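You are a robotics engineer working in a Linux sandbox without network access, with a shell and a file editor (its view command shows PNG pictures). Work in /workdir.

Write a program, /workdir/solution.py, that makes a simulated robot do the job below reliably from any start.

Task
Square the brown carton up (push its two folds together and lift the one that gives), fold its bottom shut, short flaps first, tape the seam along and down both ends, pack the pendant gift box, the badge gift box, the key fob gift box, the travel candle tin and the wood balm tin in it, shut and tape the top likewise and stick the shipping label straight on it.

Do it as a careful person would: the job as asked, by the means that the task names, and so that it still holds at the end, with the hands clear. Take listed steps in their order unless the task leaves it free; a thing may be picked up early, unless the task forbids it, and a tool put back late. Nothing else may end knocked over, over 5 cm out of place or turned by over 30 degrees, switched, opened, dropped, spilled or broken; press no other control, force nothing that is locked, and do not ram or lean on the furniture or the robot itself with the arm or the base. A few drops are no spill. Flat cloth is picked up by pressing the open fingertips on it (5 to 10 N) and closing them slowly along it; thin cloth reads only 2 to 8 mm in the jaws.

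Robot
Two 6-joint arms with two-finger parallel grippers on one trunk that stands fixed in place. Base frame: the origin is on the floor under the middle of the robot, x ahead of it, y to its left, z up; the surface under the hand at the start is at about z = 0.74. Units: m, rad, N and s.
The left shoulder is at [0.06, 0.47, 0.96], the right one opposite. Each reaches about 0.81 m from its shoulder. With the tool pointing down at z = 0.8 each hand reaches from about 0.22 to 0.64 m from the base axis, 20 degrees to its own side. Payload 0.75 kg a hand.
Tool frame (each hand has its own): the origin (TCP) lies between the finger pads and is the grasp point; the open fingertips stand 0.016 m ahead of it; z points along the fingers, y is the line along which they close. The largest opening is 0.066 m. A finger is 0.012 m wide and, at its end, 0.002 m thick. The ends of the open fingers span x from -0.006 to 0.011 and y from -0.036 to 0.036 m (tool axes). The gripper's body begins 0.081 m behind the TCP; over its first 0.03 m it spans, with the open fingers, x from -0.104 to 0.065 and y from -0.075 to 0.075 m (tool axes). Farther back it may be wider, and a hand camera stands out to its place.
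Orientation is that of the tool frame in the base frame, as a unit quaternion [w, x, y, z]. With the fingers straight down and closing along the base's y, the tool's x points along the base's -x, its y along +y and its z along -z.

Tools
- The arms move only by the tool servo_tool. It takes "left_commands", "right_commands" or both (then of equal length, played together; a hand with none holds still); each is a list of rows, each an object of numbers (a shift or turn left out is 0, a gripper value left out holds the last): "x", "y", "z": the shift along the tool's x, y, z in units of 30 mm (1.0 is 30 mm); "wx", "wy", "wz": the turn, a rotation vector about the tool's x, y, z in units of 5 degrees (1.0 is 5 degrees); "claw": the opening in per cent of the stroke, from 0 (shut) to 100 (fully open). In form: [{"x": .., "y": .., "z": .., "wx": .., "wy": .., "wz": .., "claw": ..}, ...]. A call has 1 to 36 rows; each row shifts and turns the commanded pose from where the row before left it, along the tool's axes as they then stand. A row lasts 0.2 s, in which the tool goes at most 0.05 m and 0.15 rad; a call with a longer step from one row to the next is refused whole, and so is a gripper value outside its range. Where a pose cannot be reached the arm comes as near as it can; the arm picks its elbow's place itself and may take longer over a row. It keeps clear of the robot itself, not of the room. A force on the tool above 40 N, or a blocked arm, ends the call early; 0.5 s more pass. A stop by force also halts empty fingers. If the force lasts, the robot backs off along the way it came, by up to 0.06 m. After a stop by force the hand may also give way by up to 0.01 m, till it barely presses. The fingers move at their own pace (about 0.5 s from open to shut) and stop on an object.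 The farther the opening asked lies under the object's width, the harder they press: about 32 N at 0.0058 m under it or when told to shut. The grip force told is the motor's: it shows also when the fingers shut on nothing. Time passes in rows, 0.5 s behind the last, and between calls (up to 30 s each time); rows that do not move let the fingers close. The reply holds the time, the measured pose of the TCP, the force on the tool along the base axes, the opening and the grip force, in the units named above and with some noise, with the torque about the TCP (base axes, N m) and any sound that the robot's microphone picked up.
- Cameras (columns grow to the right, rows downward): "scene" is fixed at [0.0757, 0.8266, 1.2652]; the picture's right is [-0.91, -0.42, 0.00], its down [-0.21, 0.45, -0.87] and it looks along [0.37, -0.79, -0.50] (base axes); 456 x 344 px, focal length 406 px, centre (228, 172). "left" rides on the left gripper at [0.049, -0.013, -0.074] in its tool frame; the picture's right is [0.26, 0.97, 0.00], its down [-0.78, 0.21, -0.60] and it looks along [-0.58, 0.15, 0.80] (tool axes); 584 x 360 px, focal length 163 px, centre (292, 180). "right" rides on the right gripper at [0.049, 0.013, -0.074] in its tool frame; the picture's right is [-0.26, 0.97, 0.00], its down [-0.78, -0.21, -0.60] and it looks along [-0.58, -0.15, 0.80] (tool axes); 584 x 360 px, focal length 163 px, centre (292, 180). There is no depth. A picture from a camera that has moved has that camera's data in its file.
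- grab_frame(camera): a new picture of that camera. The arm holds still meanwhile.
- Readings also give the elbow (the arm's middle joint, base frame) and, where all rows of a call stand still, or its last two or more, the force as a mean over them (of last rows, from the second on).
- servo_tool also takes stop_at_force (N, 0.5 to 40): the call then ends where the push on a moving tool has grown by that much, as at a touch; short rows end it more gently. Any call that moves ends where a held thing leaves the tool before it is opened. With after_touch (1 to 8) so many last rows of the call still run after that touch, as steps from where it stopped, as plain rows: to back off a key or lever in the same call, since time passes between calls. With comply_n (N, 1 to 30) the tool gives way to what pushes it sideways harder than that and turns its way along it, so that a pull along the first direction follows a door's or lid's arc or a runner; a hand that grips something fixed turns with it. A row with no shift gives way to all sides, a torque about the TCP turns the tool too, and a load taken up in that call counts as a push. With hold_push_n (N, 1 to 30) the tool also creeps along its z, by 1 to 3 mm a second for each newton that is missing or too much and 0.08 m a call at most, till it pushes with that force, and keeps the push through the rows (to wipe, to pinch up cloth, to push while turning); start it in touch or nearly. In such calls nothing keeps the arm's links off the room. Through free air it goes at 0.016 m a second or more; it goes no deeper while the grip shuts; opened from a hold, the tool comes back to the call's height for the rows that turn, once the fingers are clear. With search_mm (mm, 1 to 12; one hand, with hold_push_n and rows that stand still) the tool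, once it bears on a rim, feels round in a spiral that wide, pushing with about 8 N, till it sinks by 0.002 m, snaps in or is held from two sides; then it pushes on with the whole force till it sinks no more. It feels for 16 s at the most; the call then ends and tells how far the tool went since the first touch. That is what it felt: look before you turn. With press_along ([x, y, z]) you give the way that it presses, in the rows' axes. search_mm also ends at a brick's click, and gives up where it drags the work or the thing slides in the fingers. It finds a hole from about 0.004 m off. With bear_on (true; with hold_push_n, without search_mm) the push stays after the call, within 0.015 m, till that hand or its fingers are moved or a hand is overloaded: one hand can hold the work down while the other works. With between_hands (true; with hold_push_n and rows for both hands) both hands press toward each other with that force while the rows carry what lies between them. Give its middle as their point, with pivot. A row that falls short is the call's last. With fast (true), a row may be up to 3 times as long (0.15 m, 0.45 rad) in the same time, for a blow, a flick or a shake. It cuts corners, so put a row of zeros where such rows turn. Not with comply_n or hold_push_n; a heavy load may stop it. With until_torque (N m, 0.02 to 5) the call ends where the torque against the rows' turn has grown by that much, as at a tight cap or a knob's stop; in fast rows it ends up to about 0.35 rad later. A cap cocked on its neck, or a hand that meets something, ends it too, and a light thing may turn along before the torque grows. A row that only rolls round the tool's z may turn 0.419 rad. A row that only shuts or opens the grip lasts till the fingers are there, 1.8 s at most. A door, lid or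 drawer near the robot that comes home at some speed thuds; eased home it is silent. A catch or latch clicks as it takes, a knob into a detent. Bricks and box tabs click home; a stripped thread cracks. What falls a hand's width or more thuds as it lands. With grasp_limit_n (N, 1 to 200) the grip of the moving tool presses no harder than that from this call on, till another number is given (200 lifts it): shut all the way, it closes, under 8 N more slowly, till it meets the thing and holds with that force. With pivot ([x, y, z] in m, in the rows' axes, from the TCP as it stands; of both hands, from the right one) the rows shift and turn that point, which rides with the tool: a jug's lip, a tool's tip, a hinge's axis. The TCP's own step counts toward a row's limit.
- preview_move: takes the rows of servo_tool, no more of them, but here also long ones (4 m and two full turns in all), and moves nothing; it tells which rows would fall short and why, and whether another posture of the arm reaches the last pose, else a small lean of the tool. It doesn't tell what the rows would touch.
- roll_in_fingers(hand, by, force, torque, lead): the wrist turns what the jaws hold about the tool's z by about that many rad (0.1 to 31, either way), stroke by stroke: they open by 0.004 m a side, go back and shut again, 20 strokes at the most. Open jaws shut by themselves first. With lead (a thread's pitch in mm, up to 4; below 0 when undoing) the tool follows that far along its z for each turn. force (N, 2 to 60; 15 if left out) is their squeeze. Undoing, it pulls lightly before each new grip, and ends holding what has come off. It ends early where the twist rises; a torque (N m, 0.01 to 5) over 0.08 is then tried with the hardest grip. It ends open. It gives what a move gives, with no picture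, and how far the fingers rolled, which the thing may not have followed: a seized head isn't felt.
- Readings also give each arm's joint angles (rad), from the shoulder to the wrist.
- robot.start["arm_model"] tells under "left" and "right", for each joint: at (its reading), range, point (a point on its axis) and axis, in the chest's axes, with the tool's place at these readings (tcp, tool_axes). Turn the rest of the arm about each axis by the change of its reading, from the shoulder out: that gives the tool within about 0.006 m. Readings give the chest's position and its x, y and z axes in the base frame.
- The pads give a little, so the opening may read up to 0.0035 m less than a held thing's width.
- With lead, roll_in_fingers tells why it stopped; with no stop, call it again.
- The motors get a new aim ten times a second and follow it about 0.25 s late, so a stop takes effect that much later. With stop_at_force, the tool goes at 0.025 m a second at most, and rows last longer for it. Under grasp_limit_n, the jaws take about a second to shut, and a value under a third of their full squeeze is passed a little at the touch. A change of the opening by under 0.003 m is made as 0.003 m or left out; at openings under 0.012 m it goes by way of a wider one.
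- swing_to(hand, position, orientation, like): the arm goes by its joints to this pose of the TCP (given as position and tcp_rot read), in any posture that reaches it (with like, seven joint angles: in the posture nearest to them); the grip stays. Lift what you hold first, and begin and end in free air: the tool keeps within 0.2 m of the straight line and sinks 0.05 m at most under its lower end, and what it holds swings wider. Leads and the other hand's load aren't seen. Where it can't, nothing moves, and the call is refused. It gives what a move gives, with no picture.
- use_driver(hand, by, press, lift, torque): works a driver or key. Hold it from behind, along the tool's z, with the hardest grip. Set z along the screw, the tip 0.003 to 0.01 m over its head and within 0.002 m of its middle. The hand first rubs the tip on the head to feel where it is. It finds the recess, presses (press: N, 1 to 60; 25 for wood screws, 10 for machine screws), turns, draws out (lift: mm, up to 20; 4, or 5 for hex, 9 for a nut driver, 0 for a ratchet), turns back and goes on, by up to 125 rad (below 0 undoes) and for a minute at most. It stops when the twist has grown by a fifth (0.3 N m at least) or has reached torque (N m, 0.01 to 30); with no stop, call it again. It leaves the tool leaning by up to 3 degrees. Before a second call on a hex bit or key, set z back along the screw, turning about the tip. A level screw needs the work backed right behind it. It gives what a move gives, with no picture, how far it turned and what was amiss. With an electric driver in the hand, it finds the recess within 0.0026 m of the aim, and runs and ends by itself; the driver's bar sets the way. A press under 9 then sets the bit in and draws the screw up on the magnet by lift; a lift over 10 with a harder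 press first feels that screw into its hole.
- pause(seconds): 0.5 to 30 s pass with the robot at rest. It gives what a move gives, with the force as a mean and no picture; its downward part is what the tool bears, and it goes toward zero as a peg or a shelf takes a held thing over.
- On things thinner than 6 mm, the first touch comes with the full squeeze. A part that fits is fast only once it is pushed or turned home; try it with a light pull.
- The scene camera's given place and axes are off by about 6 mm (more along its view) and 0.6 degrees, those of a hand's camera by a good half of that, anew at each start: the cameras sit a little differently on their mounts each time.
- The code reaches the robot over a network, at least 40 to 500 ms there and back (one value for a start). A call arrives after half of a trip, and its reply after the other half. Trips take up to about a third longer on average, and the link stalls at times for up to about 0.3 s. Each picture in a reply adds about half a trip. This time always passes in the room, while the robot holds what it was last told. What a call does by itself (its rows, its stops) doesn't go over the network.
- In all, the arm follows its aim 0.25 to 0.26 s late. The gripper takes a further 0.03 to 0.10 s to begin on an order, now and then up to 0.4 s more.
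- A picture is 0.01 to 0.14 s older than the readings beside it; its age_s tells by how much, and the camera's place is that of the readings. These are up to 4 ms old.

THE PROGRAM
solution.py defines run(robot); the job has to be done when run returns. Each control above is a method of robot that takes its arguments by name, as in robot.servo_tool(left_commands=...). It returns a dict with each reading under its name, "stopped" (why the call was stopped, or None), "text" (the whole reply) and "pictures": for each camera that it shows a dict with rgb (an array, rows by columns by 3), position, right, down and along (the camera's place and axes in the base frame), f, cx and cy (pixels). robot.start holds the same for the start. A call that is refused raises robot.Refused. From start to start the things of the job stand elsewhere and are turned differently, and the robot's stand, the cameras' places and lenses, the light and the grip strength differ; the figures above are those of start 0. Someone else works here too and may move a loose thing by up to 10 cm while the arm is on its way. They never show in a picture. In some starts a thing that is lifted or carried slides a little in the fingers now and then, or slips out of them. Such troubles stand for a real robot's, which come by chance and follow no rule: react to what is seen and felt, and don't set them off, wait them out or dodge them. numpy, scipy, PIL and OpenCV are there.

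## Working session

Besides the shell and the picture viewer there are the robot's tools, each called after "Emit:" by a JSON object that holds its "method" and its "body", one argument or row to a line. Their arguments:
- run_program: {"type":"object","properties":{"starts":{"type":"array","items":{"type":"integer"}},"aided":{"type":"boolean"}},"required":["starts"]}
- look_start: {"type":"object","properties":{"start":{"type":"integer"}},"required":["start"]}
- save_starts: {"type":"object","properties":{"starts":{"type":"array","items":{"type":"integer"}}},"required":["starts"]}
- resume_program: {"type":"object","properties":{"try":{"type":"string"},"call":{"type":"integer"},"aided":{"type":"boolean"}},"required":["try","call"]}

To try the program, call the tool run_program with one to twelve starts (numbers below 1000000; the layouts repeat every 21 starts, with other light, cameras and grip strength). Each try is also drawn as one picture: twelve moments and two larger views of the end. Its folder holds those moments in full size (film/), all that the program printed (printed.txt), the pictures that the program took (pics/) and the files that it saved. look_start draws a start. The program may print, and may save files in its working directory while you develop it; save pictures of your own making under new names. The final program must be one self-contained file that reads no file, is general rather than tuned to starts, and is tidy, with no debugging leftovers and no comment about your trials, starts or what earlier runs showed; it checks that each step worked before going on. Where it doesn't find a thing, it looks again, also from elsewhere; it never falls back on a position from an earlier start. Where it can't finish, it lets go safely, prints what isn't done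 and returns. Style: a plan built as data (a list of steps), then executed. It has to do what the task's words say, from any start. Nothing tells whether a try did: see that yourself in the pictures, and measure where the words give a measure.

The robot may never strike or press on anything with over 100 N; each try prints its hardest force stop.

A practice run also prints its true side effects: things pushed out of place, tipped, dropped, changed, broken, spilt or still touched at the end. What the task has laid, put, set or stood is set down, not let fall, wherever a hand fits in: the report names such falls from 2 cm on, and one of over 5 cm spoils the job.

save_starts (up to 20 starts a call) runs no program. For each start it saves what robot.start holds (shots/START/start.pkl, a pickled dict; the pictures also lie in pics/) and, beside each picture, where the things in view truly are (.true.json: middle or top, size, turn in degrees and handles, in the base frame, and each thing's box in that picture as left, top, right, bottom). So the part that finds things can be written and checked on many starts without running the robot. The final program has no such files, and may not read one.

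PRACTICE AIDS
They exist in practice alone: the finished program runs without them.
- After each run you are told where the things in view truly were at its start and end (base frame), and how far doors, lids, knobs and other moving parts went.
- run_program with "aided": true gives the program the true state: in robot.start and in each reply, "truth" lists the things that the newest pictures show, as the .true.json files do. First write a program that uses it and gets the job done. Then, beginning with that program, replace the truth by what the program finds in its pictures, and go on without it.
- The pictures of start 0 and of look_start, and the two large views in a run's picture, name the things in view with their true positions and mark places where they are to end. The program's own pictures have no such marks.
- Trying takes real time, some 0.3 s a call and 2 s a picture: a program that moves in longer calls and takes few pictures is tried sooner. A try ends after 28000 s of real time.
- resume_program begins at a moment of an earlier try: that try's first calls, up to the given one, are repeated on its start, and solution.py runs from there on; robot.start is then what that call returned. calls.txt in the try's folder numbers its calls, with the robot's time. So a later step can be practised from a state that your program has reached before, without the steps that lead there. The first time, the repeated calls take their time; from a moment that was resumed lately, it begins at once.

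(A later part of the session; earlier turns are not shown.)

View /workdir/w/a.png

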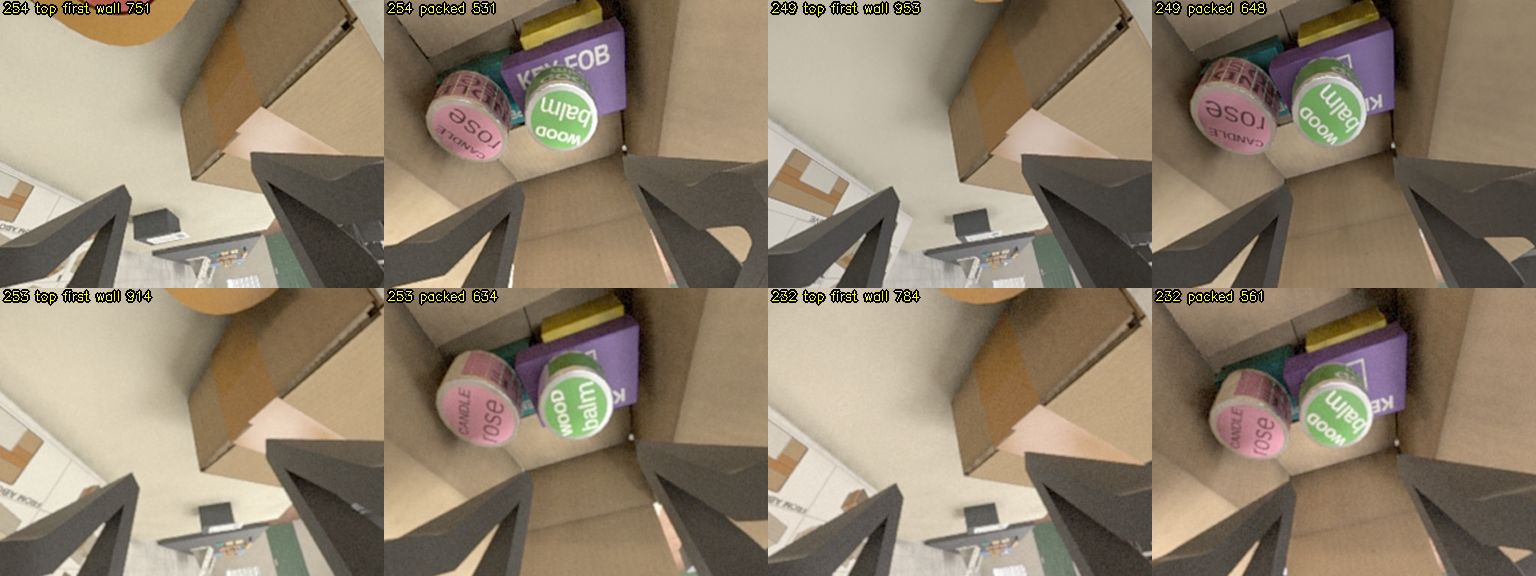

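```bash
cd /workdir; cat w/strips.py; cat w/src/8b_label.py; cat w/src/9_plan.py
```

```text
"""strips.py RUN [starts]: rectified end walls of every tape check; prints how far the strip reaches down (mm) and its offset"""
exec(open('/workdir/w/lib.py').read())
import json
from multiprocessing import Pool
MOUNT={'left':shift(.049,-.013,-.074)@axes(unit(vec(.26,.97,0)),unit(vec(-.78,.21,-.6)),unit(vec(-.58,.15,.8))),'right':shift(.049,.013,-.074)@axes(unit(vec(-.26,.97,0)),unit(vec(-.78,-.21,-.6)),unit(vec(-.58,-.15,.8)))}
for M_ in MOUNT.values(): M_[:3,:3]=Rotation.from_matrix(M_[:3,:3]).as_matrix()
def pic(f):
    j=json.load(open(f[:-4]+'.json'));j['rgb']=cv2.imread(f)[...,::-1].copy();return j
def one(d):
    P=sorted((int(os.path.basename(f).split('_')[0]),os.path.basename(f).split('_')[1][:-5],json.load(open(f)),f[:-5]+'.png') for f in glob.glob(d+'/pics/*.json'))
    E=[(a,b) for a,b in zip(P,P[1:]) if a[1]=='left' and b[1]=='right' and b[0]==a[0]+1 and a[2]['position'][0]<.3 and a[2]['position'][1]<.12 and abs(b[2]['position'][0]-.5)<.12 and b[2]['position'][1]<-.15]
    out=[]
    for pair in E:
        bottom=pair[0][2]['position'][2]>1.0
        for p,s in zip(pair,(1,-1)):
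            v=View(pic(p[3]),View(pic(f'{d}/pics/000_{p[1]}.png')).white)
            c=Carton(level(.41,-.085,STANDING if bottom else SEATED,47+90),90,{(e,w):(90 if e==1 or not bottom else 0) for e in(1,-1) for w in range(4)})
            way=pointing(vec(0,-.4,-1),-Z) if s==1 else pointing(vec(.5,.5,-1),-Z)
            cam=tip(vec(0,.16 if s==1 else -.17,.1),way).moved(c.deck()).pose@MOUNT[p[1]];v.pose=cam
            K=c.corners();best=max((fit([Sighting(v,CARTON,lambda x:apply(nudge(x),v.local(K)))],(.008,.008,.008,.04,.04,.04),reaches=r) for r in((24,16,10,6,4,4),(12,8,6,4,4))),key=lambda f:f.share)
            v.pose=cam@inv(nudge(best.x))
            T=c.deck()@shift(0,s*END,TOP)@axes(-s*X,Z,s*Y)
            us,ws=np.arange(-.06,.06,.001),-np.arange(-.006,.08,.001);U,W=np.meshgrid(us,ws);uv=v.pixel(v.local(apply(T,np.dstack([U,W,0*U]))))
            m=sample(v.v,uv)+sample(v.u,uv);base=np.nanmedian(np.c_[m[14:,:12],m[14:,-12:]]);hot=(m-base)>.15
            col=hot[:,50:70].mean(1)>.5;depth=int(np.min(np.where(~col[16:])[0],initial=69))+10
            row=np.where(hot[22:34].mean(0)>.5)[0]
            im=cv2.remap((255*(v.rgb[...,::-1]/255.)**.7).astype(np.uint8),*np.moveaxis(uv.astype(np.float32),2,0),cv2.INTER_LINEAR);im[56,::4]=(255,0,0)
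            ch=[];dk=[]
            for sp in sum(DOWN_THE_ENDS.values(),[]):
                if sp.along_seam*s>0:
                    px=v.pixel(v.local(apply(c.deck(),sp.point()+block((-.045,-.012,.012,.045),(0,),(0,)))))[None];cc=np.array([sample(i_,px)[0] for i_ in(v.u,v.v,np.log(v.bright))]);ch.append(norm(cc[:,1:3].mean(1)-cc[:,::3].mean(1)));dk.append(cc[2].min())
            depth=f'{depth}/{np.min(ch):.2f}/{np.min(ch)/np.median(ch):.2f}'+(f'/dark{np.min(dk):.1f}' if np.min(dk)<-1 else '')
            out.append((d.split('start')[-1],p[0],'B' if bottom else 'T',s,depth,(int(row.min())-60,int(row.max())-60) if len(row) else None,round(best.share,2),im))
    return out
dirs=sorted(glob.glob(f'/workdir/runs/{sys.argv[1]}_*'),key=lambda d:int(d.split('start')[-1]))
if len(sys.argv)>2: dirs=[d for d in dirs if d.split('start')[-1] in sys.argv[2:]]
R=Pool(6).map(one,dirs)
for r in R: print(r[0][0] if r else '-',' | '.join(f'{x[2]}{"last" if x[3]==1 else "first"} {x[4]}'+(f' q{x[6]}' if x[6]<.7 else '') for x in r))
A=[x for r in R for x in r];mont([x[-1] for x in A],'/workdir/w/a.png',10,1.25,[f'{x[0]} {x[2]}{x[3]} {x[4]}' for x in A])


# ---------------------------------------------------------------- the label

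NIP, NIP_TILT = vec(0, -0.041, 0), 25
# How far the fingertips are ahead of their place at the flat label, and above it, while it peels off or rolls on.
PEEL = [(0.001, 0.008), (0.002, 0.02), (0.007, 0.035), (0.013, 0.048), (0.019, 0.058), (0.019, 0.075)]
# The label as it hangs from the fingertips, in level axes.
DROOP = [(-0.0145, 0.007), (0.02, -0.009), (0.036, -0.02), (0.079, -0.057)]
HANGING = Shape("paper", [(np.array([(x, y, z) for y, z in pair for x in (-LABEL_HALF[0], LABEL_HALF[0])]),
                           [(0, 1), (0, 2), (1, 3), (2, 3)]) for pair in zip(DROOP, DROOP[1:])], 0.004)


def nipping(label, ahead=0, above=0):
    """The stage with one left finger under the label's free end and the other on it."""
    return {"left": tip(NIP + vec(0, ahead, above), pointing(vec(0, cos(NIP_TILT), -sin(NIP_TILT)), X)).moved(label)}


def pressing(label, x, y, above=0, force=0):
    """The stage with the right fingertips on a point of the label, or over it."""
    return {"right": tip(apply(label, vec(x, y, above)), tilted(label @ axes(-Y, -X, -Z), -90, 32), -Z * force)}


def slide_out(job, label):
    """Open the left hand a little and draw it from under the label."""
    job.rig.move(nipping(label, 0.003, 0.012), claw=20, grasp_limit_n=200)
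    job.put_back.clear()
    job.rig.move(nipping(label, -0.035, 0.012), step=0.003)
    job.rig.move(nipping(label, -0.06, 0.15))


def return_label(job, label):
    job.rig.nudge(left=Z * 0.08)
    job.rig.travel(nipping(label, 0, 0.14))
    job.rig.move(*[nipping(label, *point) for point in reversed(PEEL)], step=0.005)
    slide_out(job, label)


def take_label(job):
    """Take the label by the end that stands out from the feeder, and peel it off."""
    rig = job.rig

    def above(pose):
        return tip(apply(pose, vec(0, -0.05, 0.08)), homeward("left", shift(place(pose)) @ DOWN, 30))

    label = approach(job, "left", LABEL, above)
    rig.travel({"left": REST})
    rig.swing("left", rig.arms["left"].solve(nipping(label, -0.03, 0.13)["left"].pose, -vec(*REST)))
    rig.move(nipping(label, -0.04, 0.06))
    share, label = LABEL.match(rig.look("left"), label)
    if share < 0.6:
        raise Trouble("the label is not where it is expected")
    rig.move(nipping(label, -0.035), claw=45)
    rig.settle("left")
    rig.move(nipping(label), nipping(label, 0.001, 0.005), step=0.008)
    rig.settle("left")
    rig.grip("left", 0, limit=15)
    job.put_back["left"] = partial(return_label, label=label)
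    rig.move(*[nipping(label, *point) for point in PEEL], step=0.005)
    rig.move(nipping(label, 0, 0.14))


def aim_label(job, label):
    """Bring the hanging label over its place; returns the frame that the fingers have to go by for that."""
    rig, aim, hover = job.rig, label, label @ shift(NIP + vec(0, *PEEL[-1]))
    rig.travel(nipping(label, 0, 0.14))
    rig.travel(pressing(label, 0, 0.1, 0.07), claw=100)
    for _ in range(4):
        rig.move(nipping(aim, *PEEL[-1]))
        rig.settle("left")
        result = fit_world([rig.look("right")], [HANGING], lambda x: shift(x[3] * Z) @ slide(hover, x),
                           (0.012, 0.012, 8, 0.004))
        if result.share < 0.55:
            raise Trouble("the label is not in the hand")
        if norm(result.x[:2]) < 0.003 and abs(result.x[2]) < 1:
            break
        aim = hover @ inv(slide(hover, result.x)) @ aim
    return aim


def see_label(job, expected):
    """Where the label lies on the carton."""
    job.rig.move(pressing(expected, 0, 0.07, 0.08), claw=100)
    result = fit_world([job.rig.look("right")], [PAPER], lambda x: slide(expected, x), (0.012, 0.012, 6))
    if result.share < 0.6:
        raise Trouble("the label does not lie flat on the carton")
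    return slide(expected, result.x)


def press(job, label, points):
    job.rig.move(pressing(label, *points[0], 0.02), claw=0)
    job.rig.move(*[pressing(label, *point, above, force) for point in points
                   for above, force in ((0.005, 0), (0, 0), (0, 8), (0, 8), (0, 0), (0.005, 0))], step=0.012)


def lay_label(job, berth):
    """Roll the label on from its far end, and hold it down while the finger under it slides out."""
    rig = job.rig
    take_label(job)
    track(job, ("right", "scene"))
    label = job.carton.deck() @ berth
    aim = aim_label(job, label)
    rig.move(*[nipping(aim, *point) for point in reversed(PEEL)], step=0.004)
    press(job, label, [(0, 0.045), (0, 0.025)])
    rig.move(pressing(label, 0, 0.005, 0.005), pressing(label, 0, 0.005), pressing(label, 0, 0.005, 0, 8), step=0.008)
    slide_out(job, aim)
    rig.move(pressing(label, 0, 0.005), pressing(label, 0, 0.005, 0.02), step=0.008)
    rig.swing("left", vec(*REST))


def press_label(job, berth):
    """Press the label down all over, from the middle outward."""
    label = see_label(job, job.carton.deck() @ berth)
    columns = zip((0.0095, -0.0095, -0.0285, 0.0285), (1, -1, 1, -1))
    press(job, label, [(x, way * y) for x, way in columns for y in np.linspace(0.0475, -0.0475, 6)])
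    job.rig.move(pressing(label, 0, 0, 0.08))
    watch(job)
    track(job)
    on_top = inv(job.carton.deck()) @ see_label(job, job.carton.deck() @ berth)
    job.rig.travel(dict.fromkeys(HANDS, REST))
    if abs(wrap(heading(on_top[:3, 0]), 180)) > 5 or (abs(apply(on_top, PAPER.corners)) > (0.082, END, 1)).any():
        raise Trouble("the label does not lie straight on the top")


# ---------------------------------------------------------------- the plan

BOTTOM_UP, TOP_UP = (level(0.41, -0.085, height, 47) for height in (STANDING, SEATED))
LABEL_PLACE = level(0.031, 0, TOP, 180)
PLAN = [
    ("look round and calibrate the arms", survey),
    ("square the carton up", square_up),
    ("stand it bottom up", roll, 0, 90, (-0.035, 0.032, 0.008), level(0.385, 0, STANDING), -Z),
    ("fold the bottom's short flaps", fold_short_flaps, BOTTOM_UP),
    ("fold the bottom's long flaps", fold_long_flaps, BOTTOM_UP),
    ("tape the bottom", tape, BOTTOM_UP),
    ("turn the carton straight", slew, level(0.41, 0, STANDING)),
    ("lay it on its side", roll, 90, 0, (-0.035, 0.028, 0), level(0.345, 0.02, ON_ITS_SIDE), X),
    ("stand it on its bottom", roll, 9, -81, (0.026, 0.034, 0), level(0.36, 0.045, SEATED), Z),
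    ("open the top wide", spread_long_flaps),
    ("pack the pendant gift box", pack, PENDANT, level(0.037, 0, FLOOR)),
    ("pack the badge gift box", pack, BADGE, level(-0.036, 0, FLOOR, 180)),
    ("pack the key fob gift box", pack, KEY_FOB, level(-0.03, 0, FLOOR + 2 * BADGE.height, 180)),
    ("pack the travel candle tin", pack, CANDLE, level(0.0425, 0.001, FLOOR + 2 * PENDANT.height)),
    ("pack the wood balm tin", pack, BALM, level(-0.02, 0.002, FLOOR + 2 * (BADGE.height + KEY_FOB.height), 90)),
    ("fold the top's short flaps", fold_short_flaps, TOP_UP),
    ("fold the top's long flaps", fold_long_flaps, TOP_UP),
    ("tape the top", tape, TOP_UP),
    ("lay the label on", lay_label, LABEL_PLACE),
    ("press the label down", press_label, LABEL_PLACE),
]


def withdraw(job, hand):
    """Open a hand where it is, lift it clear of the work and bring it to rest."""
    rig = job.rig
    rig.arms[hand].weight = 0
    rig.swing(hand, rig.joints(hand))
    rig.grip(hand, 100)
    with suppress(Trouble):
        rig.nudge(**{hand: along(rig.goal(hand).pose, -0.015 * Z)})
        while rig.goal(hand).pose[2, 3] < 1:
            rig.nudge(**{hand: 0.04 * Z})
    rig.swing(hand, vec(*REST))


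def let_go(job):
    """Put back what the hands hold, and bring them clear; a hand that holds nothing goes first."""
    for hand in sorted(HANDS, key=lambda hand: hand in job.put_back):
        for _ in range(2):
            with suppress(Trouble, job.rig.robot.Refused):
                if hand in job.put_back:
                    job.put_back[hand](job)
                    job.put_back.clear()
        with suppress(Trouble, job.rig.robot.Refused):
            withdraw(job, hand)
    job.put_back.clear()


def carry_out(job, name, action, *arguments):
    """Try a step up to five times; tells whether it worked."""
    for attempt in range(5):
        try:
            if attempt and job.carton is not None and job.carton.squared > 30:
                watch(job)
                track(job, squared=3, flaps=(8, 0))
            action(job, *arguments)
            return True
        except (Trouble, job.rig.robot.Refused) as why:
            print(f"Could not {name}: {why}.")
            let_go(job)
    return False


def run(robot):
    job = Job(robot)
    for number, step in enumerate(PLAN):
        if not carry_out(job, *step):
            print("Not done:", "; ".join(name for name, *_ in PLAN[number:]))
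            return
    print("The carton is packed, taped and labelled.")
```

View /workdir/runs/129_start253/film.png

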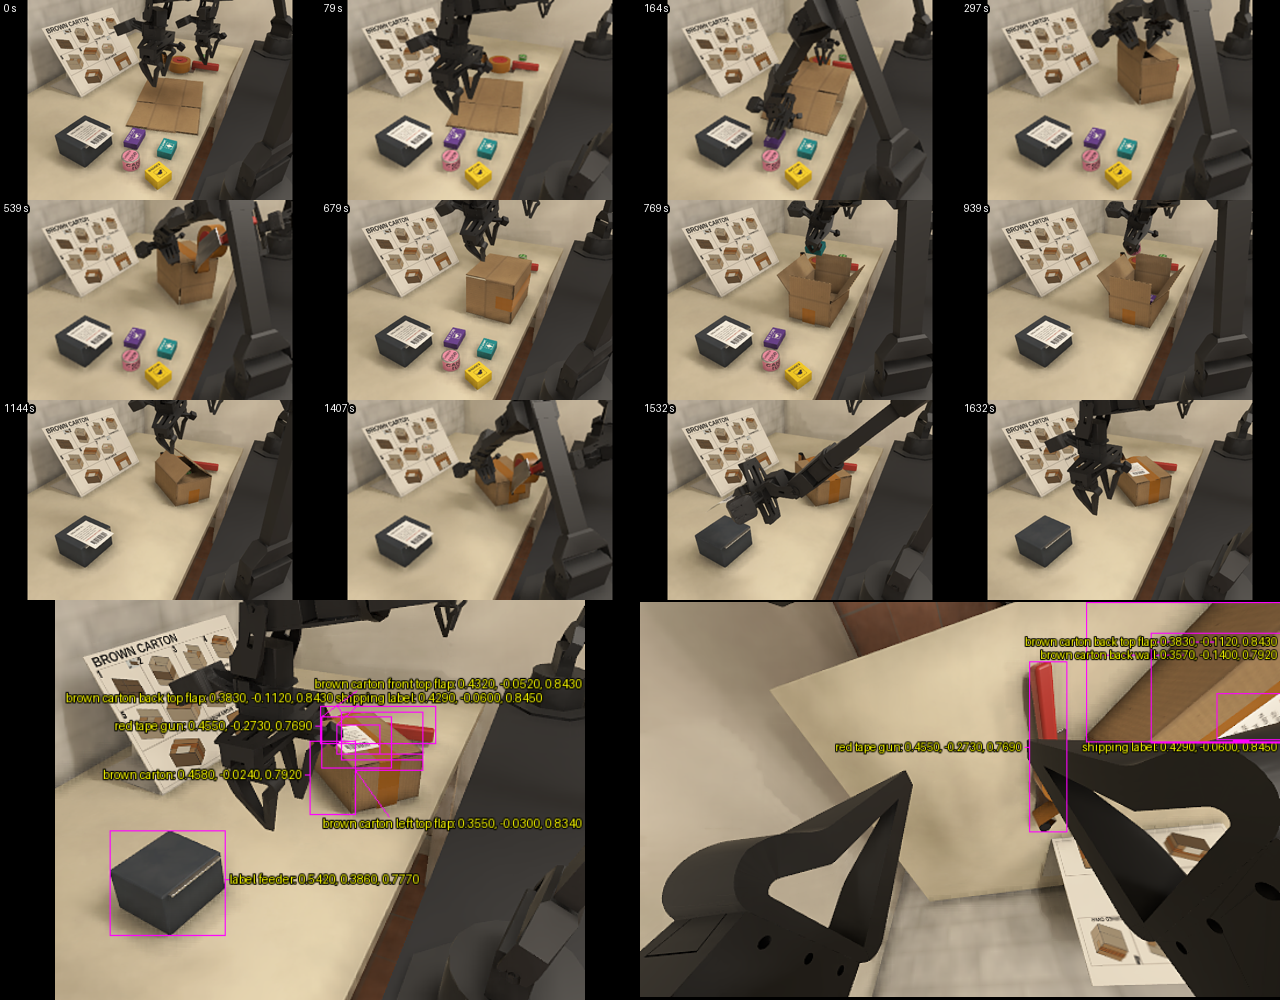

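```bash
cd /workdir; ls runs/129_start253/pics/*left.png | tail -8; cat /tmp/ls.py | head -20; for r in 110 112 116 120; do echo run $r; OMP_NUM_THREADS=1 python3 w/strips.py $r 2>&1 | grep -o "^[0-9]* \|[BT][a-z]* [0-9/.]*/dark[-0-9.]*" | tr '\n' ' '; echo; done
```

```text
runs/129_start253/pics/910_left.png
runs/129_start253/pics/913_left.png
runs/129_start253/pics/917_left.png
runs/129_start253/pics/922_left.png
runs/129_start253/pics/935_left.png
runs/129_start253/pics/939_left.png
runs/129_start253/pics/943_left.png
runs/129_start253/pics/985_left.png
import sys,glob,json,os
d=f'/workdir/runs/{sys.argv[1]}';a,b=int(sys.argv[2]),int(sys.argv[3])
P=sorted((int(os.path.basename(f).split('_')[0]),os.path.basename(f)[:-5],json.load(open(f))) for f in glob.glob(d+'/pics/*.json'))
print(' | '.join(f"{n} {[round(x*100) for x in j['position']]}" for k,n,j in P if a<=k<=b))
run 110
63  64  65  Tfirst 37/0.07/0.26/dark-1.0 66  67  70  75  79  84  85  86  87  
run 112
105  106  107  108  111  117  123  126  127  128  129  140  
run 116
147  148  149  150  153  159  165  168  169  170  171  180  
run 120
189  190  191  192  195  201  207  Tfirst 79/0.29/0.90/dark-1.0 210  211  212  213  222  
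```

```bash
cd /workdir; cat w/src/2_vision.py
```

```text
# ---------------------------------------------------------------- vision

def ramp(a, low, high):
    return np.clip((a - low) / (high - low), 0, 1)


def hue(middle, width, low, high):
    def likeness(u, v, _):
        return ramp(np.hypot(u, v), low, high) * ramp(-abs(wrap(heading((u, v)) - middle)), -width - 10, -width)

    return likeness


# How much a pixel looks like each material, from u = log(red / green), v = log(green / blue)
# and its brightness, all taken against the table's colour.
COLOURS = {
    "card": lambda u, v, b: ramp(0.62 * u + 0.78 * v, 0.09, 0.19) * ramp(v - 0.55 * u, -0.02, 0.04),
    "dark": lambda u, v, b: ramp(-b, -0.62, -0.3),
    "slate": lambda u, v, b: ramp(-v, 0.06, 0.13) * ramp(-b, -0.85, -0.6),
    "white": lambda u, v, b: ramp(-v, 0.03, 0.08) * ramp(b, 0.7, 1.1),
    "paper": lambda u, v, b: ramp(-v, 0.02, 0.065) * ramp(b, 0.45, 0.7),
    "red": lambda u, v, b: ramp(u - abs(v), 0.15, 0.4),
    "orange": hue(58, 14, 0.3, 0.5),
    "yellow": hue(86, 10, 0.2, 0.55),
    "green": hue(130, 28, 0.08, 0.3),
    "teal": hue(190, 15, 0.15, 0.5),
    "purple": hue(290, 14, 0.2, 0.5),
    "pink": hue(328, 16, 0.12, 0.32),
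}
TABLE_TINT = vec(0, 0.05, 0.21)  # how far its log colours lie below red, for a picture too bright to show that


class View:
    """A picture with its camera's pose (x right, y down, z along the view)."""

    def __init__(self, picture, white=None):
        self.rgb = picture["rgb"]
        self.height, self.width = self.rgb.shape[:2]
        self.told = shift(picture["position"]) @ axes(picture["right"], picture["down"], picture["along"])
        self.pose = self.told
        self.focal = picture["f"]
        self.centre = vec(picture["cx"], picture["cy"]) - 0.5
        logs = np.log(cv2.GaussianBlur(self.rgb.astype(np.float32), (0, 0), 0.7) + 6)
        self.white = self.table_colour(logs) if white is None else white
        burnt_out = ramp(logs[..., 0], *np.log((252, 259)))
        logs -= self.white
        self.u, self.v = logs[..., 0] - logs[..., 1], logs[..., 1] - logs[..., 2]
        self.u += burnt_out * (self.v < 0) * np.clip(3 * self.u, 0, 0.2)  # pink loses its red first
        self.bright = np.exp(logs.max(2))
        self.maps = {}

    def table_colour(self, logs):
        spots = self.on_plane(self.pixels(), TABLE)
        logs = logs[(abs(spots[..., 0] - 0.465) < 0.195) & (abs(spots[..., 1]) < 0.45)]
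        logs = logs[logs.mean(1) > np.log(70)]
        logs = logs[logs.sum(1) >= np.percentile(logs.sum(1), 55)]
        hues = logs[:, :2] - logs[:, 1:]
        mode = np.median(hues, 0)
        for _ in range(5):
            near = norm(hues - mode, axis=1) < 0.05
            mode = hues[near].mean(0)
        colour = np.median(logs[near], 0)
        overexposed = colour[0] > np.log(256)
        return np.minimum(colour, colour[0] - TABLE_TINT) if overexposed else colour

    def pixels(self):
        return np.dstack(np.meshgrid(np.arange(self.width), np.arange(self.height))).astype(float)

    def on_plane(self, pixels, z):
        rays = np.concatenate([(pixels - self.centre) / self.focal, np.ones(pixels.shape[:-1] + (1,))], -1)
        rays = rays @ self.pose[:3, :3].T
        return place(self.pose) + rays * ((z - self.pose[2, 3]) / np.minimum(rays[..., 2:], -1e-6))

    def local(self, points):
        return (points - self.pose[:3, 3]) @ self.pose[:3, :3]

    def pixel(self, local):
        return self.centre + self.focal * local[..., :2] / np.maximum(local[..., 2:], 1e-3)

    def colour(self, name):
        """A map from 0 to 1; not a number where the robot hides the view."""
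        if name not in self.maps:
            likeness = COLOURS[name](self.u, self.v, self.bright)
            if name not in ("dark", "slate", "white", "paper", "red"):
                likeness = np.where(self.bright < 0.385, np.nan, likeness)
            self.maps[name] = likeness.astype(np.float32)
        return self.maps[name]


def sample(image, pixels):
    pixels = np.clip(pixels, -9, 9999).astype(np.float32)
    return cv2.remap(image, pixels, None, cv2.INTER_LINEAR, borderMode=cv2.BORDER_CONSTANT, borderValue=np.nan)


CUBE_EDGES = [(i, i | bit) for i in range(8) for bit in (1, 2, 4) if not i & bit]


def block(xs, ys, zs):
    return np.array([[x, y, z] for x in xs for y in ys for z in zs], float)


def box(xs, ys, zs):
    return block(xs, ys, zs), CUBE_EDGES


def prism(outline, zs):
    corners, n = np.array([(x, y, z) for z in zs for x, y in outline]), len(outline)
    rims = [(k + i, k + (i + 1) % n) for k in range(0, len(corners), n) for i in range(n)]
    return corners, rims + [(i, i + n) for i in range(len(corners) - n)]


def drum(x, y, radius, zs):
    return prism([(x + radius * cos(a), y + radius * sin(a)) for a in range(0, 360, 12)], zs)


class Shape:
    """Convex parts of one colour, with points spread along their edges."""

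    def __init__(self, colour, parts, step=0.006):
        self.colour = colour
        self.corners = np.vstack([corners for corners, _ in parts])
        spots, first = [], 0
        for number, (corners, edges) in enumerate(parts):
            for i, j in edges:
                n = max(1, int(norm(corners[i] - corners[j]) / step))
                spots += [(first + i, first + j, number, (k + 0.5) / n) for k in range(n)]
            first += len(corners)
        spots = np.array(spots)
        self.i, self.j, self.part = spots[:, :3].astype(int).T
        self.t = spots[:, 3:]
        self.owner = np.concatenate([[n] * len(corners) for n, (corners, _) in enumerate(parts)])

    def points(self, corners, which=slice(None)):
        return corners[self.i[which]] * (1 - self.t[which]) + corners[self.j[which]] * self.t[which]

    def draw(self, view, corners):
        mask, points = np.zeros((view.height, view.width), np.uint8), self.points(corners)
        for n in range(self.owner[-1] + 1):
            part = np.vstack([points[self.part == n], corners[self.owner == n]])
            part = part[part[:, 2] > 0.015]
            if len(part) > 2:
                cv2.fillConvexPoly(mask, cv2.convexHull(np.round(view.pixel(part) * 8).astype(np.int32)), 1, shift=3)
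        return mask.astype(np.float32)


@dataclass
class Sighting:
    """A shape in a view; corners(x) gives its corners in the camera's frame for the unknowns x."""
    view: View
    shape: Shape
    corners: callable

    def match(self, x, reach):
        """Look for the colour's edge within `reach` pixels of each point of the outline."""
        view, shape, corners = self.view, self.shape, self.corners(x)
        points = shape.points(corners)
        pixels = view.pixel(points)
        run = view.pixel(points + (corners[shape.j] - corners[shape.i]) * 1e-3) - pixels
        normals = np.c_[run[:, 1], -run[:, 0]] / (norm(run, axis=1)[:, None] + 1e-12)
        sides = sample(shape.draw(view, corners), np.stack([pixels + 1.6 * normals, pixels - 1.6 * normals], 1))
        which = np.where((points[:, 2] > 0.03) & (abs(sides[:, 0] - sides[:, 1]) > 0.6))[0]
        self.which, self.normals, self.edge, self.visible = which, normals[which], pixels[which], 0
        if not len(which):
            return
        normals = normals[which] * np.sign(sides[which, 1] - sides[which, 0])[:, None]
        steps = np.arange(-reach - 4, reach + 5)
        profile = sample(view.colour(shape.colour), pixels[which, None] + normals[:, None] * steps[:, None])
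        windows = np.lib.stride_tricks.sliding_window_view(profile, 9, 1)
        drop = np.nan_to_num(windows @ vec(1, 1, 1, 1, 0, -1, -1, -1, -1) / 4, nan=-1)
        best, rows = (drop - 0.25 * abs(steps[4:-4]) / reach).argmax(1), np.arange(len(which))
        w, found = windows[rows, best], drop[rows, best] > 0.45
        fine = (w[:, 1:8].sum(1) - 3.5 * (w[:, 0] + w[:, 8])) / np.maximum(w[:, 0] - w[:, 8], 0.3)
        self.which, self.normals = which[found], normals[found]
        self.edge = (pixels[which] + normals * (best - reach + fine)[:, None])[found]
        self.visible = int((~np.isnan(windows[:, reach]).any(1)).sum())

    def misses(self, x):
        pixels = self.view.pixel(self.shape.points(self.corners(x), self.which))
        return ((pixels - self.edge) * self.normals).sum(1)


@dataclass
class Fit:
    x: np.ndarray
    spread: np.ndarray
    hits: int
    share: float


def fit(sightings, spread, reaches=(24, 24, 16, 10, 6, 4, 4), x=None):
    """The unknowns that lay the outlines on the pictures' edges; each is 0 give or take its spread."""
    spread = np.asarray(spread, float)
    x = np.zeros(len(spread)) if x is None else x

    def misses(x):
        return np.concatenate([s.misses(x) for s in sightings])

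    for reach in reaches:
        for s in sightings:
            s.match(x, reach)
        r, width = misses(x), max(reach / 4, 1.2)
        slopes = np.column_stack([(misses(x + 1e-3 * step) - r) / 1e-3 for step in np.diag(spread)])
        for _ in range(3):
            weighted = slopes.T / (2 * width * (1 + (r / width) ** 2)) ** 2
            normal = weighted @ slopes + np.eye(len(x))
            x = x - spread * np.linalg.solve(normal, weighted @ r + x / spread)
            r = misses(x)
    hits = int((abs(r) < 2).sum())
    return Fit(x, spread * np.sqrt(np.diag(inv(normal))), hits, hits / max(sum(s.visible for s in sightings), 1))


def best_of(found):
    """The pair (score, thing) with the highest score."""
    return max(found, key=lambda pair: pair[0])


def fit_world(views, shapes, pose, spread, **options):
    """As fit, for rigid shapes that have the pose(x) in the base frame."""
    return fit([Sighting(v, shape, lambda x, v=v, shape=shape: v.local(apply(pose(x), shape.corners)))
                for v in views for shape in shapes], spread, **options)


def spot(views, shapes, height, yaws):
    """A rough pose for shapes that lie on the table: where they cover the most of their colours."""
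    cell = 0.005
    xs, ys = np.arange(0.15, 0.8, cell), np.arange(-0.6, 0.6, cell)
    scores = np.zeros((len(yaws), len(xs), len(ys)), np.float32)
    for shape in shapes:
        z = TABLE + height + shape.corners[:, 2].mean()
        ground = np.dstack([*np.meshgrid(xs, ys, indexing="ij"), np.full(scores.shape[1:], z)])
        votes = np.zeros(scores.shape[1:], np.float32)
        for view in views:
            local = view.local(ground)
            votes += np.nan_to_num(sample(view.colour(shape.colour), view.pixel(local)) - 0.25) * (local[..., 2] > 0.05)
        for score, yaw in zip(scores, yaws):
            corners, patch = apply(turn(Z, yaw), shape.corners)[:, 1::-1] / cell + 50, np.zeros((101, 101), np.float32)
            for n in range(shape.owner[-1] + 1):
                cv2.fillConvexPoly(patch, cv2.convexHull(np.round(corners[shape.owner == n]).astype(np.int32)), 1)
            score += cv2.filter2D(votes, -1, patch / patch.sum(), borderType=cv2.BORDER_CONSTANT)
    k, i, j = np.unravel_index(scores.argmax(), scores.shape)
    return shift(xs[i], ys[j], TABLE + height) @ turn(Z, yaws[k])
```

```bash
cd /workdir; python3 /tmp/ls.py 129_start253 913 945; d=runs/129_start253/pics; python3 w/mont.py w/a.png 3 0.9 $d/917_left.png $d/922_left.png $d/935_left.png $d/939_left.png $d/943_left.png; cat w/src/3_things.py | sed -n 1,140p
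```

```text
913_left [24, 8, 96] | 914_right [52, -29, 94] | 917_left [38, 40, 96] | 922_left [36, 37, 92] | 935_left [30, 19, 112] | 936_right [30, -28, 111] | 937_scene [9, 82, 128] | 939_left [38, 40, 95] | 943_left [36, 37, 92]

# ---------------------------------------------------------------- the things

# The carton's frame lies in its middle: x along the seam, y across it, z from bottom to top.
LENGTH, WIDTH, HEIGHT, BOARD, FLAP = 0.22, 0.15, 0.101, 0.0035, 0.075
LYING = axes(Y, Z, X)
LONG, SHORT = (0, 2), (1, 3)


@dataclass
class Carton:
    pose: np.ndarray
    squared: float = 2
    flaps: dict = field(default_factory=dict)

    def boards(self):
        """Corners of the walls and flaps; flaps maps (end, wall) to the angle it is folded in by."""
        rise = WIDTH * vec(-cos(self.squared), sin(self.squared), 0)
        ring = [vec(-LENGTH / 2, -WIDTH / 2, 0), vec(LENGTH / 2, -WIDTH / 2, 0)]
        ring += [ring[1] + rise, ring[0] + rise]
        boards = []
        for wall in range(4):
            a, b = ring[wall], ring[(wall + 1) % 4]
            half, short = norm(b - a) / 2, wall % 2
            T = self.pose @ shift((a + b) / 2) @ turn(Z, heading(b - a))
            thick = (-BOARD / 2, BOARD / 2) if short else (-BOARD + 0.0005, 0.0005)
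            hinge, inset = (0.0475, 0.004) if short else (0.051, 0.0035)
            boards.append(apply(T, block((-half, half), thick, (-HEIGHT / 2, HEIGHT / 2))))
            for end in (-1, 1):
                F = T @ shift(0, sum(thick) / 2, end * hinge) @ turn(X, -end * self.flaps.get((end, wall), 0))
                boards.append(apply(F, block((inset - half, half - inset), (-BOARD / 2, BOARD / 2), (0, end * FLAP))))
        return boards

    def corners(self):
        return np.vstack(self.boards())

    def deck(self):
        """Level axes in the carton's middle, with y along the seam and to the robot's left."""
        return shift(apply(self.pose, -X * WIDTH / 2 * cos(self.squared))) @ turn(Z, heading(self.pose[:3, 0]) - 90)

    def upper_end(self):
        return 1 if self.pose[2, 2] > 0 else -1

    def long_flaps(self):
        return np.array([self.flaps.get((self.upper_end(), wall), 0) for wall in LONG])

    def folded(self, walls, angle):
        """The carton with the upper flaps of these walls at this angle."""
        return replace(self, flaps={**self.flaps, **{(self.upper_end(), wall): angle for wall in walls}})


CARTON = Shape("card", [(board, CUBE_EDGES) for board in Carton(np.eye(4)).boards()])
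FLAT_MIDDLE = shift(-WIDTH / 2, -WIDTH / 2 - 0.003, 0)
FLAT = Shape("card", [(board, CUBE_EDGES) for board in Carton(LYING @ inv(FLAT_MIDDLE)).boards()])
FLAT_YAWS = range(-75, 76, 3)


def flat_carton(on_table):
    """The flat carton with the middle of its outline at this pose."""
    return Carton(on_table @ LYING @ inv(FLAT_MIDDLE))


@dataclass
class Thing:
    """Something that lies on the table; its frame is `height` above it."""
    name: str
    shapes: list
    height: float
    yaws: range
    width: float = 0
    symmetry: int = 360

    def outline(self, pose):
        return np.vstack([shape.points(apply(pose, shape.corners)) for shape in self.shapes])

    def match(self, view, pose):
        """How well the thing fits the picture near this pose, from 0 to 1, and where it fits best."""
        result = fit_world([view], self.shapes, lambda x: slide(pose, x), (0.02, 0.02, 10),
                           reaches=(12, 12, 8, 6, 4, 4))
        return result.share * (result.hits >= 12), slide(pose, result.x)

    def shows(self, view, pose):
        """Whether the thing's colour fills its outline at this pose."""
        shape = self.shapes[0]
        mask = shape.draw(view, view.local(apply(pose, shape.corners)))
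        return (COLOURS[shape.colour](view.u, view.v, view.bright) * mask).sum() > 0.25 * mask.sum()

    def find(self, view, expected=None):
        """The thing's pose, or None if it is not in sight."""
        share, pose = (0, None) if expected is None else self.match(view, expected)
        if share < 0.7:
            rough = spot([view], self.shapes, self.height, self.yaws)
            guesses = [slide(rough, (0, 0, yaw)) for yaw in (0, 25, -25, 90)]
            guesses += [shift(way * 0.012) @ rough for way in (X, -X, Y, -Y)]
            share, pose = best_of([(share, pose)] + [self.match(view, guess) for guess in guesses])
        return pose if share > 0.55 else None


def gift_box(name, colour, *size):
    shape = Shape(colour, [box(*[(-side / 2, side / 2) for side in size])], 0.004)
    return Thing(name, [shape], size[2] / 2, range(-90, 90, 10), size[1], 90 if size[0] == size[1] else 180)


def tin(name, colour, radius, height):
    """A tin is known by the coloured disc on its lid."""
    disc = Shape(colour, [drum(0, 0, radius - 0.0027, (height / 2,))], 0.004)
    return Thing(name, [disc], height / 2, range(1), 2 * radius, 20)


PENDANT = gift_box("pendant gift box", "teal", 0.06, 0.045, 0.026)
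BADGE = gift_box("badge gift box", "yellow", 0.052, 0.052, 0.032)
KEY_FOB = gift_box("key fob gift box", "purple", 0.075, 0.046, 0.022)
CANDLE = tin("travel candle tin", "pink", 0.025, 0.038)
BALM = tin("wood balm tin", "green", 0.0225, 0.024)

# The tape gun's frame lies in the middle of its handle: x toward the roller, y toward the roll.
HANDLE_SECTION = vec((0.01, -0.012), (0.01, 0.012), (0.006, 0.016), (-0.006, 0.016))
HANDLE = prism(np.vstack([HANDLE_SECTION, -HANDLE_SECTION]), (-0.058, 0.07))
HUB = vec(0.129, 0.026, 0)
HUB_DISC = drum(*HUB[:2], 0.0365, (0.0245,))
HUB_ALONE = Shape("red", [HUB_DISC], 0.003)
HANDLE_AND_HUB = Shape("red", [(np.roll(HANDLE[0], 1, 1), HANDLE[1]), HUB_DISC], 0.003)
TAPE_ROLL = Shape("orange", [drum(*HUB[:2], 0.053, (-0.024, 0.024))])
GUN = Thing("red tape gun", [HANDLE_AND_HUB, TAPE_ROLL], 0.029, range(-180, 180, 6))
ROLLER, ROLLER_RADIUS = vec(0.2335, -0.032, 0), 0.013
GUN_WEIGHT, GUN_BALANCE = 4.5, vec(0.115, 0.015, 0)

# The label's frame lies in its middle, with y from its free end toward the back of the feeder.
LABEL_HALF = vec(0.038, 0.057)
SHEET = prism(LABEL_HALF * vec((1, 1), (-1, 1), (-1, -1), (1, -1)), (0,))
PAPER = Shape("paper", [SHEET], 0.004)
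FEEDER = Shape("slate", [box((-0.058, 0.058), (-0.023, 0.083), (-0.073, -0.002))], 0.012)
LABEL = Thing("shipping label", [Shape("white", [SHEET], 0.004), FEEDER], 0.075, range(-170, -9, 10))
THINGS = (PENDANT, BADGE, KEY_FOB, CANDLE, BALM, GUN, LABEL)


def fingertip(side):
    tip = block((-0.002, 0.0083), side * vec(0.0334, 0.0337), (0.0158,))
    root = block((-0.0073, 0.0143), side * vec(0.0336, 0.047), (-0.014,))
    return np.vstack([tip, root]), [(0, 1), (0, 2), (1, 3), (2, 3), (0, 4), (1, 5), (2, 6), (3, 7)]
```

View /workdir/w/a.png

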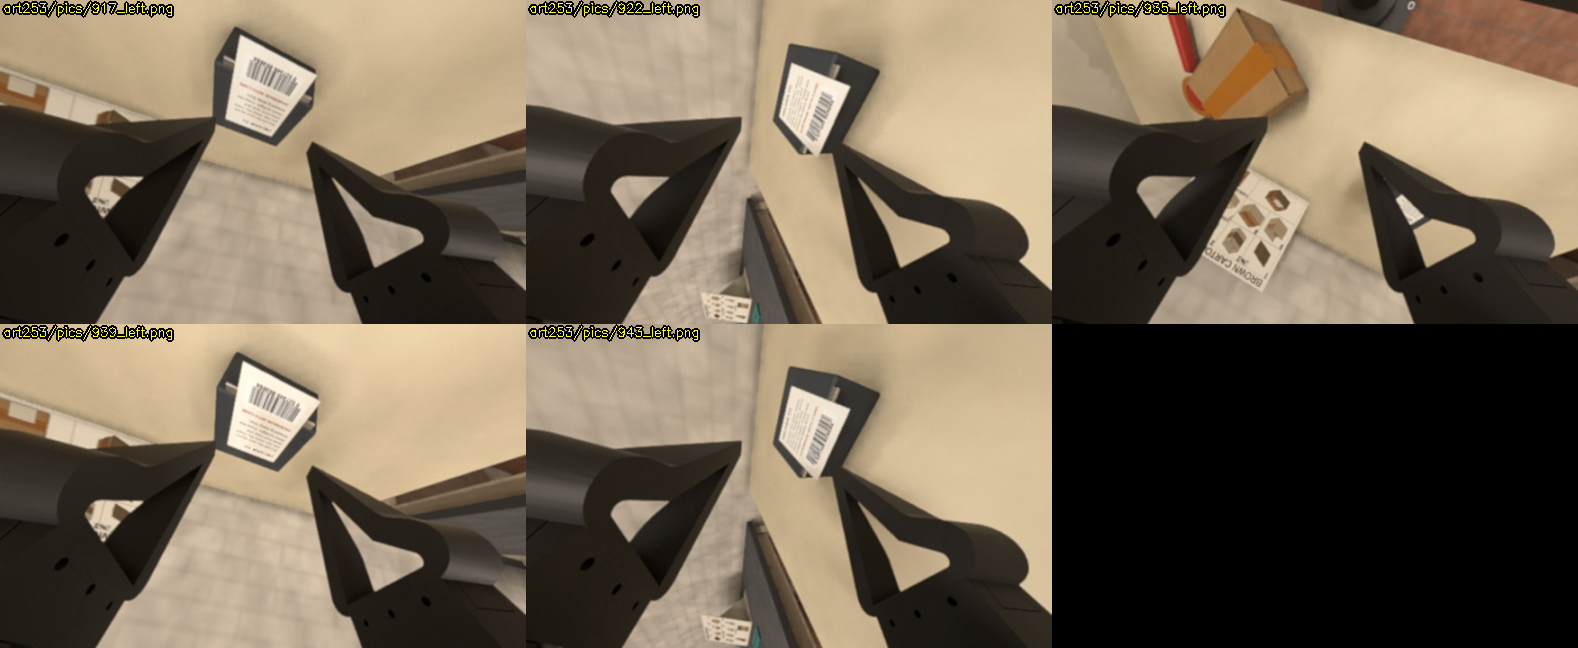

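```bash
cd /workdir; cat w/lib.py; grep -n "def approach" -A32 w/src/6_setup.py; grep -n "def locate" -A28 w/src/6_setup.py; grep -n "def look" -A22 w/src/5_motion.py
```

```text
import glob,pickle,time,sys,os
for f in sorted(glob.glob('/workdir/w/src/*.py')): exec(compile(open(f).read(),f,'exec'))
np.set_printoptions(suppress=True,linewidth=200,precision=2)
sys.path.insert(0,'/workdir/w')
from mont import mont
def j6(q): return np.array([q[i] for i in(0,1,3,4,5,6)])
def mkview(pic,cam,white,joints=None):
    v=View(pic,white);v.camera=cam
    if cam!='scene': v.joints=inverse(cam,v.told@inv(MOUNT[cam]),joints) if 0 else joints;v.in_tool=inv(forward(cam,joints))@v.told
    return v
def overlay(v,shape,C,edge=None,scale=1):
    im=cv2.resize(v.rgb[...,::-1],None,fx=scale,fy=scale,interpolation=cv2.INTER_CUBIC)
    P=shape.points(C)
    for p in v.pixel(P[P[:,2]>.015]): cv2.circle(im,tuple(np.clip((p+.5)*scale,-9,9999).astype(int).tolist()),0,(255,0,0))
    if edge is not None:
        for p in edge: cv2.circle(im,tuple(((p+.5)*scale).astype(int).tolist()),1,(0,255,0))
    return im
BODY=np.vstack([block((-.002,.008),(-.035,.035),(.016,)),block((-.02,.02),(-.078,.078),(-.071,-.096)),block((.04,.062),(-.03,.03),(-.071,-.091)),block((-.115,0),(-.02,.02),(-.094,-.139)),block((-.03,.03),(-.03,.03),(-.2,))])
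def loadviews(run):
    out=[]
    for d in pickle.load(open(rd(run)+'/views.pkl','rb')):
        P=d['pose'];v=View(dict(rgb=d['rgb'],position=P[:3,3],right=P[:3,0],down=P[:3,1],along=P[:3,2],f=d['focal'],cx=d['centre'][0]+.5,cy=d['centre'][1]+.5),d['white'])
        v.camera=d['camera'];v.n=d['n'];v.truth={t['name']:t for t in d['truth']};v.tool=d['tool'];v.gap=d['gap'];out.append(v)
    return out
def rectify(v,T,xs,ys,res=.0005,grid=.02,gamma=.8):
    us=np.arange(*xs,res);ws=np.arange(ys[1],ys[0],-res);U,W=np.meshgrid(us,ws)
    uv=v.pixel(v.local(apply(T,np.dstack([U,W,0*U])))).astype(np.float32)
    im=cv2.remap((255*(v.rgb[...,::-1]/255.)**gamma).astype(np.uint8),uv[...,0],uv[...,1],cv2.INTER_CUBIC)
    for u in np.arange(np.ceil(xs[0]/grid)*grid,xs[1]-res,grid):
        i=int((u-xs[0])/res);im[::5,i]=(255,0,0);cv2.putText(im,'%d'%round(u*1000),(i-12,25),0,.35,(0,0,0),1)
    for w in np.arange(np.ceil(ys[0]/grid)*grid,ys[1],grid):
        i=min(int((ys[1]-w)/res),len(ws)-1);im[i,::5]=(255,0,0);cv2.putText(im,'%d'%round(w*1000),(0,i),0,.35,(0,0,0),1)
    return im
def rd(run):
    p=f'/workdir/runs/{run}'.rstrip('/')
    return p if os.path.isdir(p) else glob.glob(p+'*')[0]
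119:def approach(job, hand, thing, above):
120-    """Bring the hand to above(pose) of a thing that may have been moved; returns its pose."""
121-    for _ in range(6):
122-        pose = locate(job, thing, [hand])
123-        job.rig.travel({hand: above(pose)}, claw=100)
124-        found = job.places[thing.name] = thing.find(job.rig.look(hand), pose)
125-        if found is not None and apart(found, pose)[0] < 0.012:
126-            return found
127-    raise Trouble(f"the {thing.name} is not where it is expected")
128-
129-
130-def drag(job, start, end, touch, force):
131-    """Press a fingertip of each hand on the carton, and drag it from one level frame to another.
132-
133-    The left finger presses at `touch` in these frames, and the right one opposite.
134-    """
135-    rig = job.rig
136-
137-    def fingers(frame, lift, force=0):
138-        tips = both(lambda s: frame @ shift(touch * vec(s, s, 1) + Z * lift) @ DOWN)
139-        return {hand: tip(place(pose), homeward(hand, pose, 28), -Z * force) for hand, pose in tips.items()}
140-
141-    rig.travel(fingers(start, 0.05), claw=0)
142-    rig.move(fingers(start, 0.015), fingers(start, 0), fingers(start, 0, force), step=0.008)
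143-    rig.move(*[fingers(blend(start, end, t), 0, force) for t in np.linspace(0.1, 1, 10)], step=0.01, swivel=0.04)
144-    rig.move(fingers(end, 0), fingers(end, 0.04), step=0.015)
145-    job.carton = replace(job.carton, pose=end @ inv(start) @ job.carton.pose)
146-
147-
148-def straighten(job):
149-    """Bring the flat carton to the middle of the free room."""
150-    for _ in range(4):
151-        job.rig.travel(both(lambda s: tip(vec(0.38, 0.03 + s * 0.15, 0.93), leaning(s, 20))), claw=0)
114:def locate(job, thing, hands=HANDS):
115-    search(job, [thing], hands)
116-    return job.places[thing.name]
117-
118-
119-def approach(job, hand, thing, above):
120-    """Bring the hand to above(pose) of a thing that may have been moved; returns its pose."""
121-    for _ in range(6):
122-        pose = locate(job, thing, [hand])
123-        job.rig.travel({hand: above(pose)}, claw=100)
124-        found = job.places[thing.name] = thing.find(job.rig.look(hand), pose)
125-        if found is not None and apart(found, pose)[0] < 0.012:
126-            return found
127-    raise Trouble(f"the {thing.name} is not where it is expected")
128-
129-
130-def drag(job, start, end, touch, force):
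131-    """Press a fingertip of each hand on the carton, and drag it from one level frame to another.
132-
133-    The left finger presses at `touch` in these frames, and the right one opposite.
134-    """
135-    rig = job.rig
136-
137-    def fingers(frame, lift, force=0):
138-        tips = both(lambda s: frame @ shift(touch * vec(s, s, 1) + Z * lift) @ DOWN)
139-        return {hand: tip(place(pose), homeward(hand, pose, 28), -Z * force) for hand, pose in tips.items()}
140-
141-    rig.travel(fingers(start, 0.05), claw=0)
142-    rig.move(fingers(start, 0.015), fingers(start, 0), fingers(start, 0, force), step=0.008)
116:    def look(self, camera):
117-        view = View(self.call("grab_frame", camera=camera)["pictures"][camera], self.whites[camera])
118-        view.camera = camera
119-        if camera in HANDS:
120-            view.joints = self.read(camera)
121-            view.in_tool = inv(forward(camera, view.joints)) @ view.told
122-        view.pose = self.calibration.pose(view)
123-        return view
124-
125-    def send(self, tracks, claw, **options):
126-        """Send tracks as rows; returns why the robot stopped, if it did."""
127-        poses = {hand: [self.arms[hand].command(*step) for step in track] for hand, track in tracks.items()}
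128-        rows = {hand: [] for hand in tracks}
129-        for step in zip(*poses.values()):
130-            ends = {hand: (self.arms[hand].sent, pose) for hand, pose in zip(poses, step)}
131-            parts = max(steps(*pair, 0.045, 0.14) for pair in ends.values())
132-            for hand, pair in ends.items():
133-                rows[hand] += [self.arms[hand].row(blend(*pair, (k + 1) / parts)) for k in range(parts)]
134-        for hand, opening in claw.items():
135-            if opening is not None:
136-                rows[hand][0]["claw"] = float(opening)
137-        for first in range(0, max(map(len, rows.values())), 36):
138-            commands = {hand + "_commands": rows[hand][first:first + 36] for hand in rows}
```

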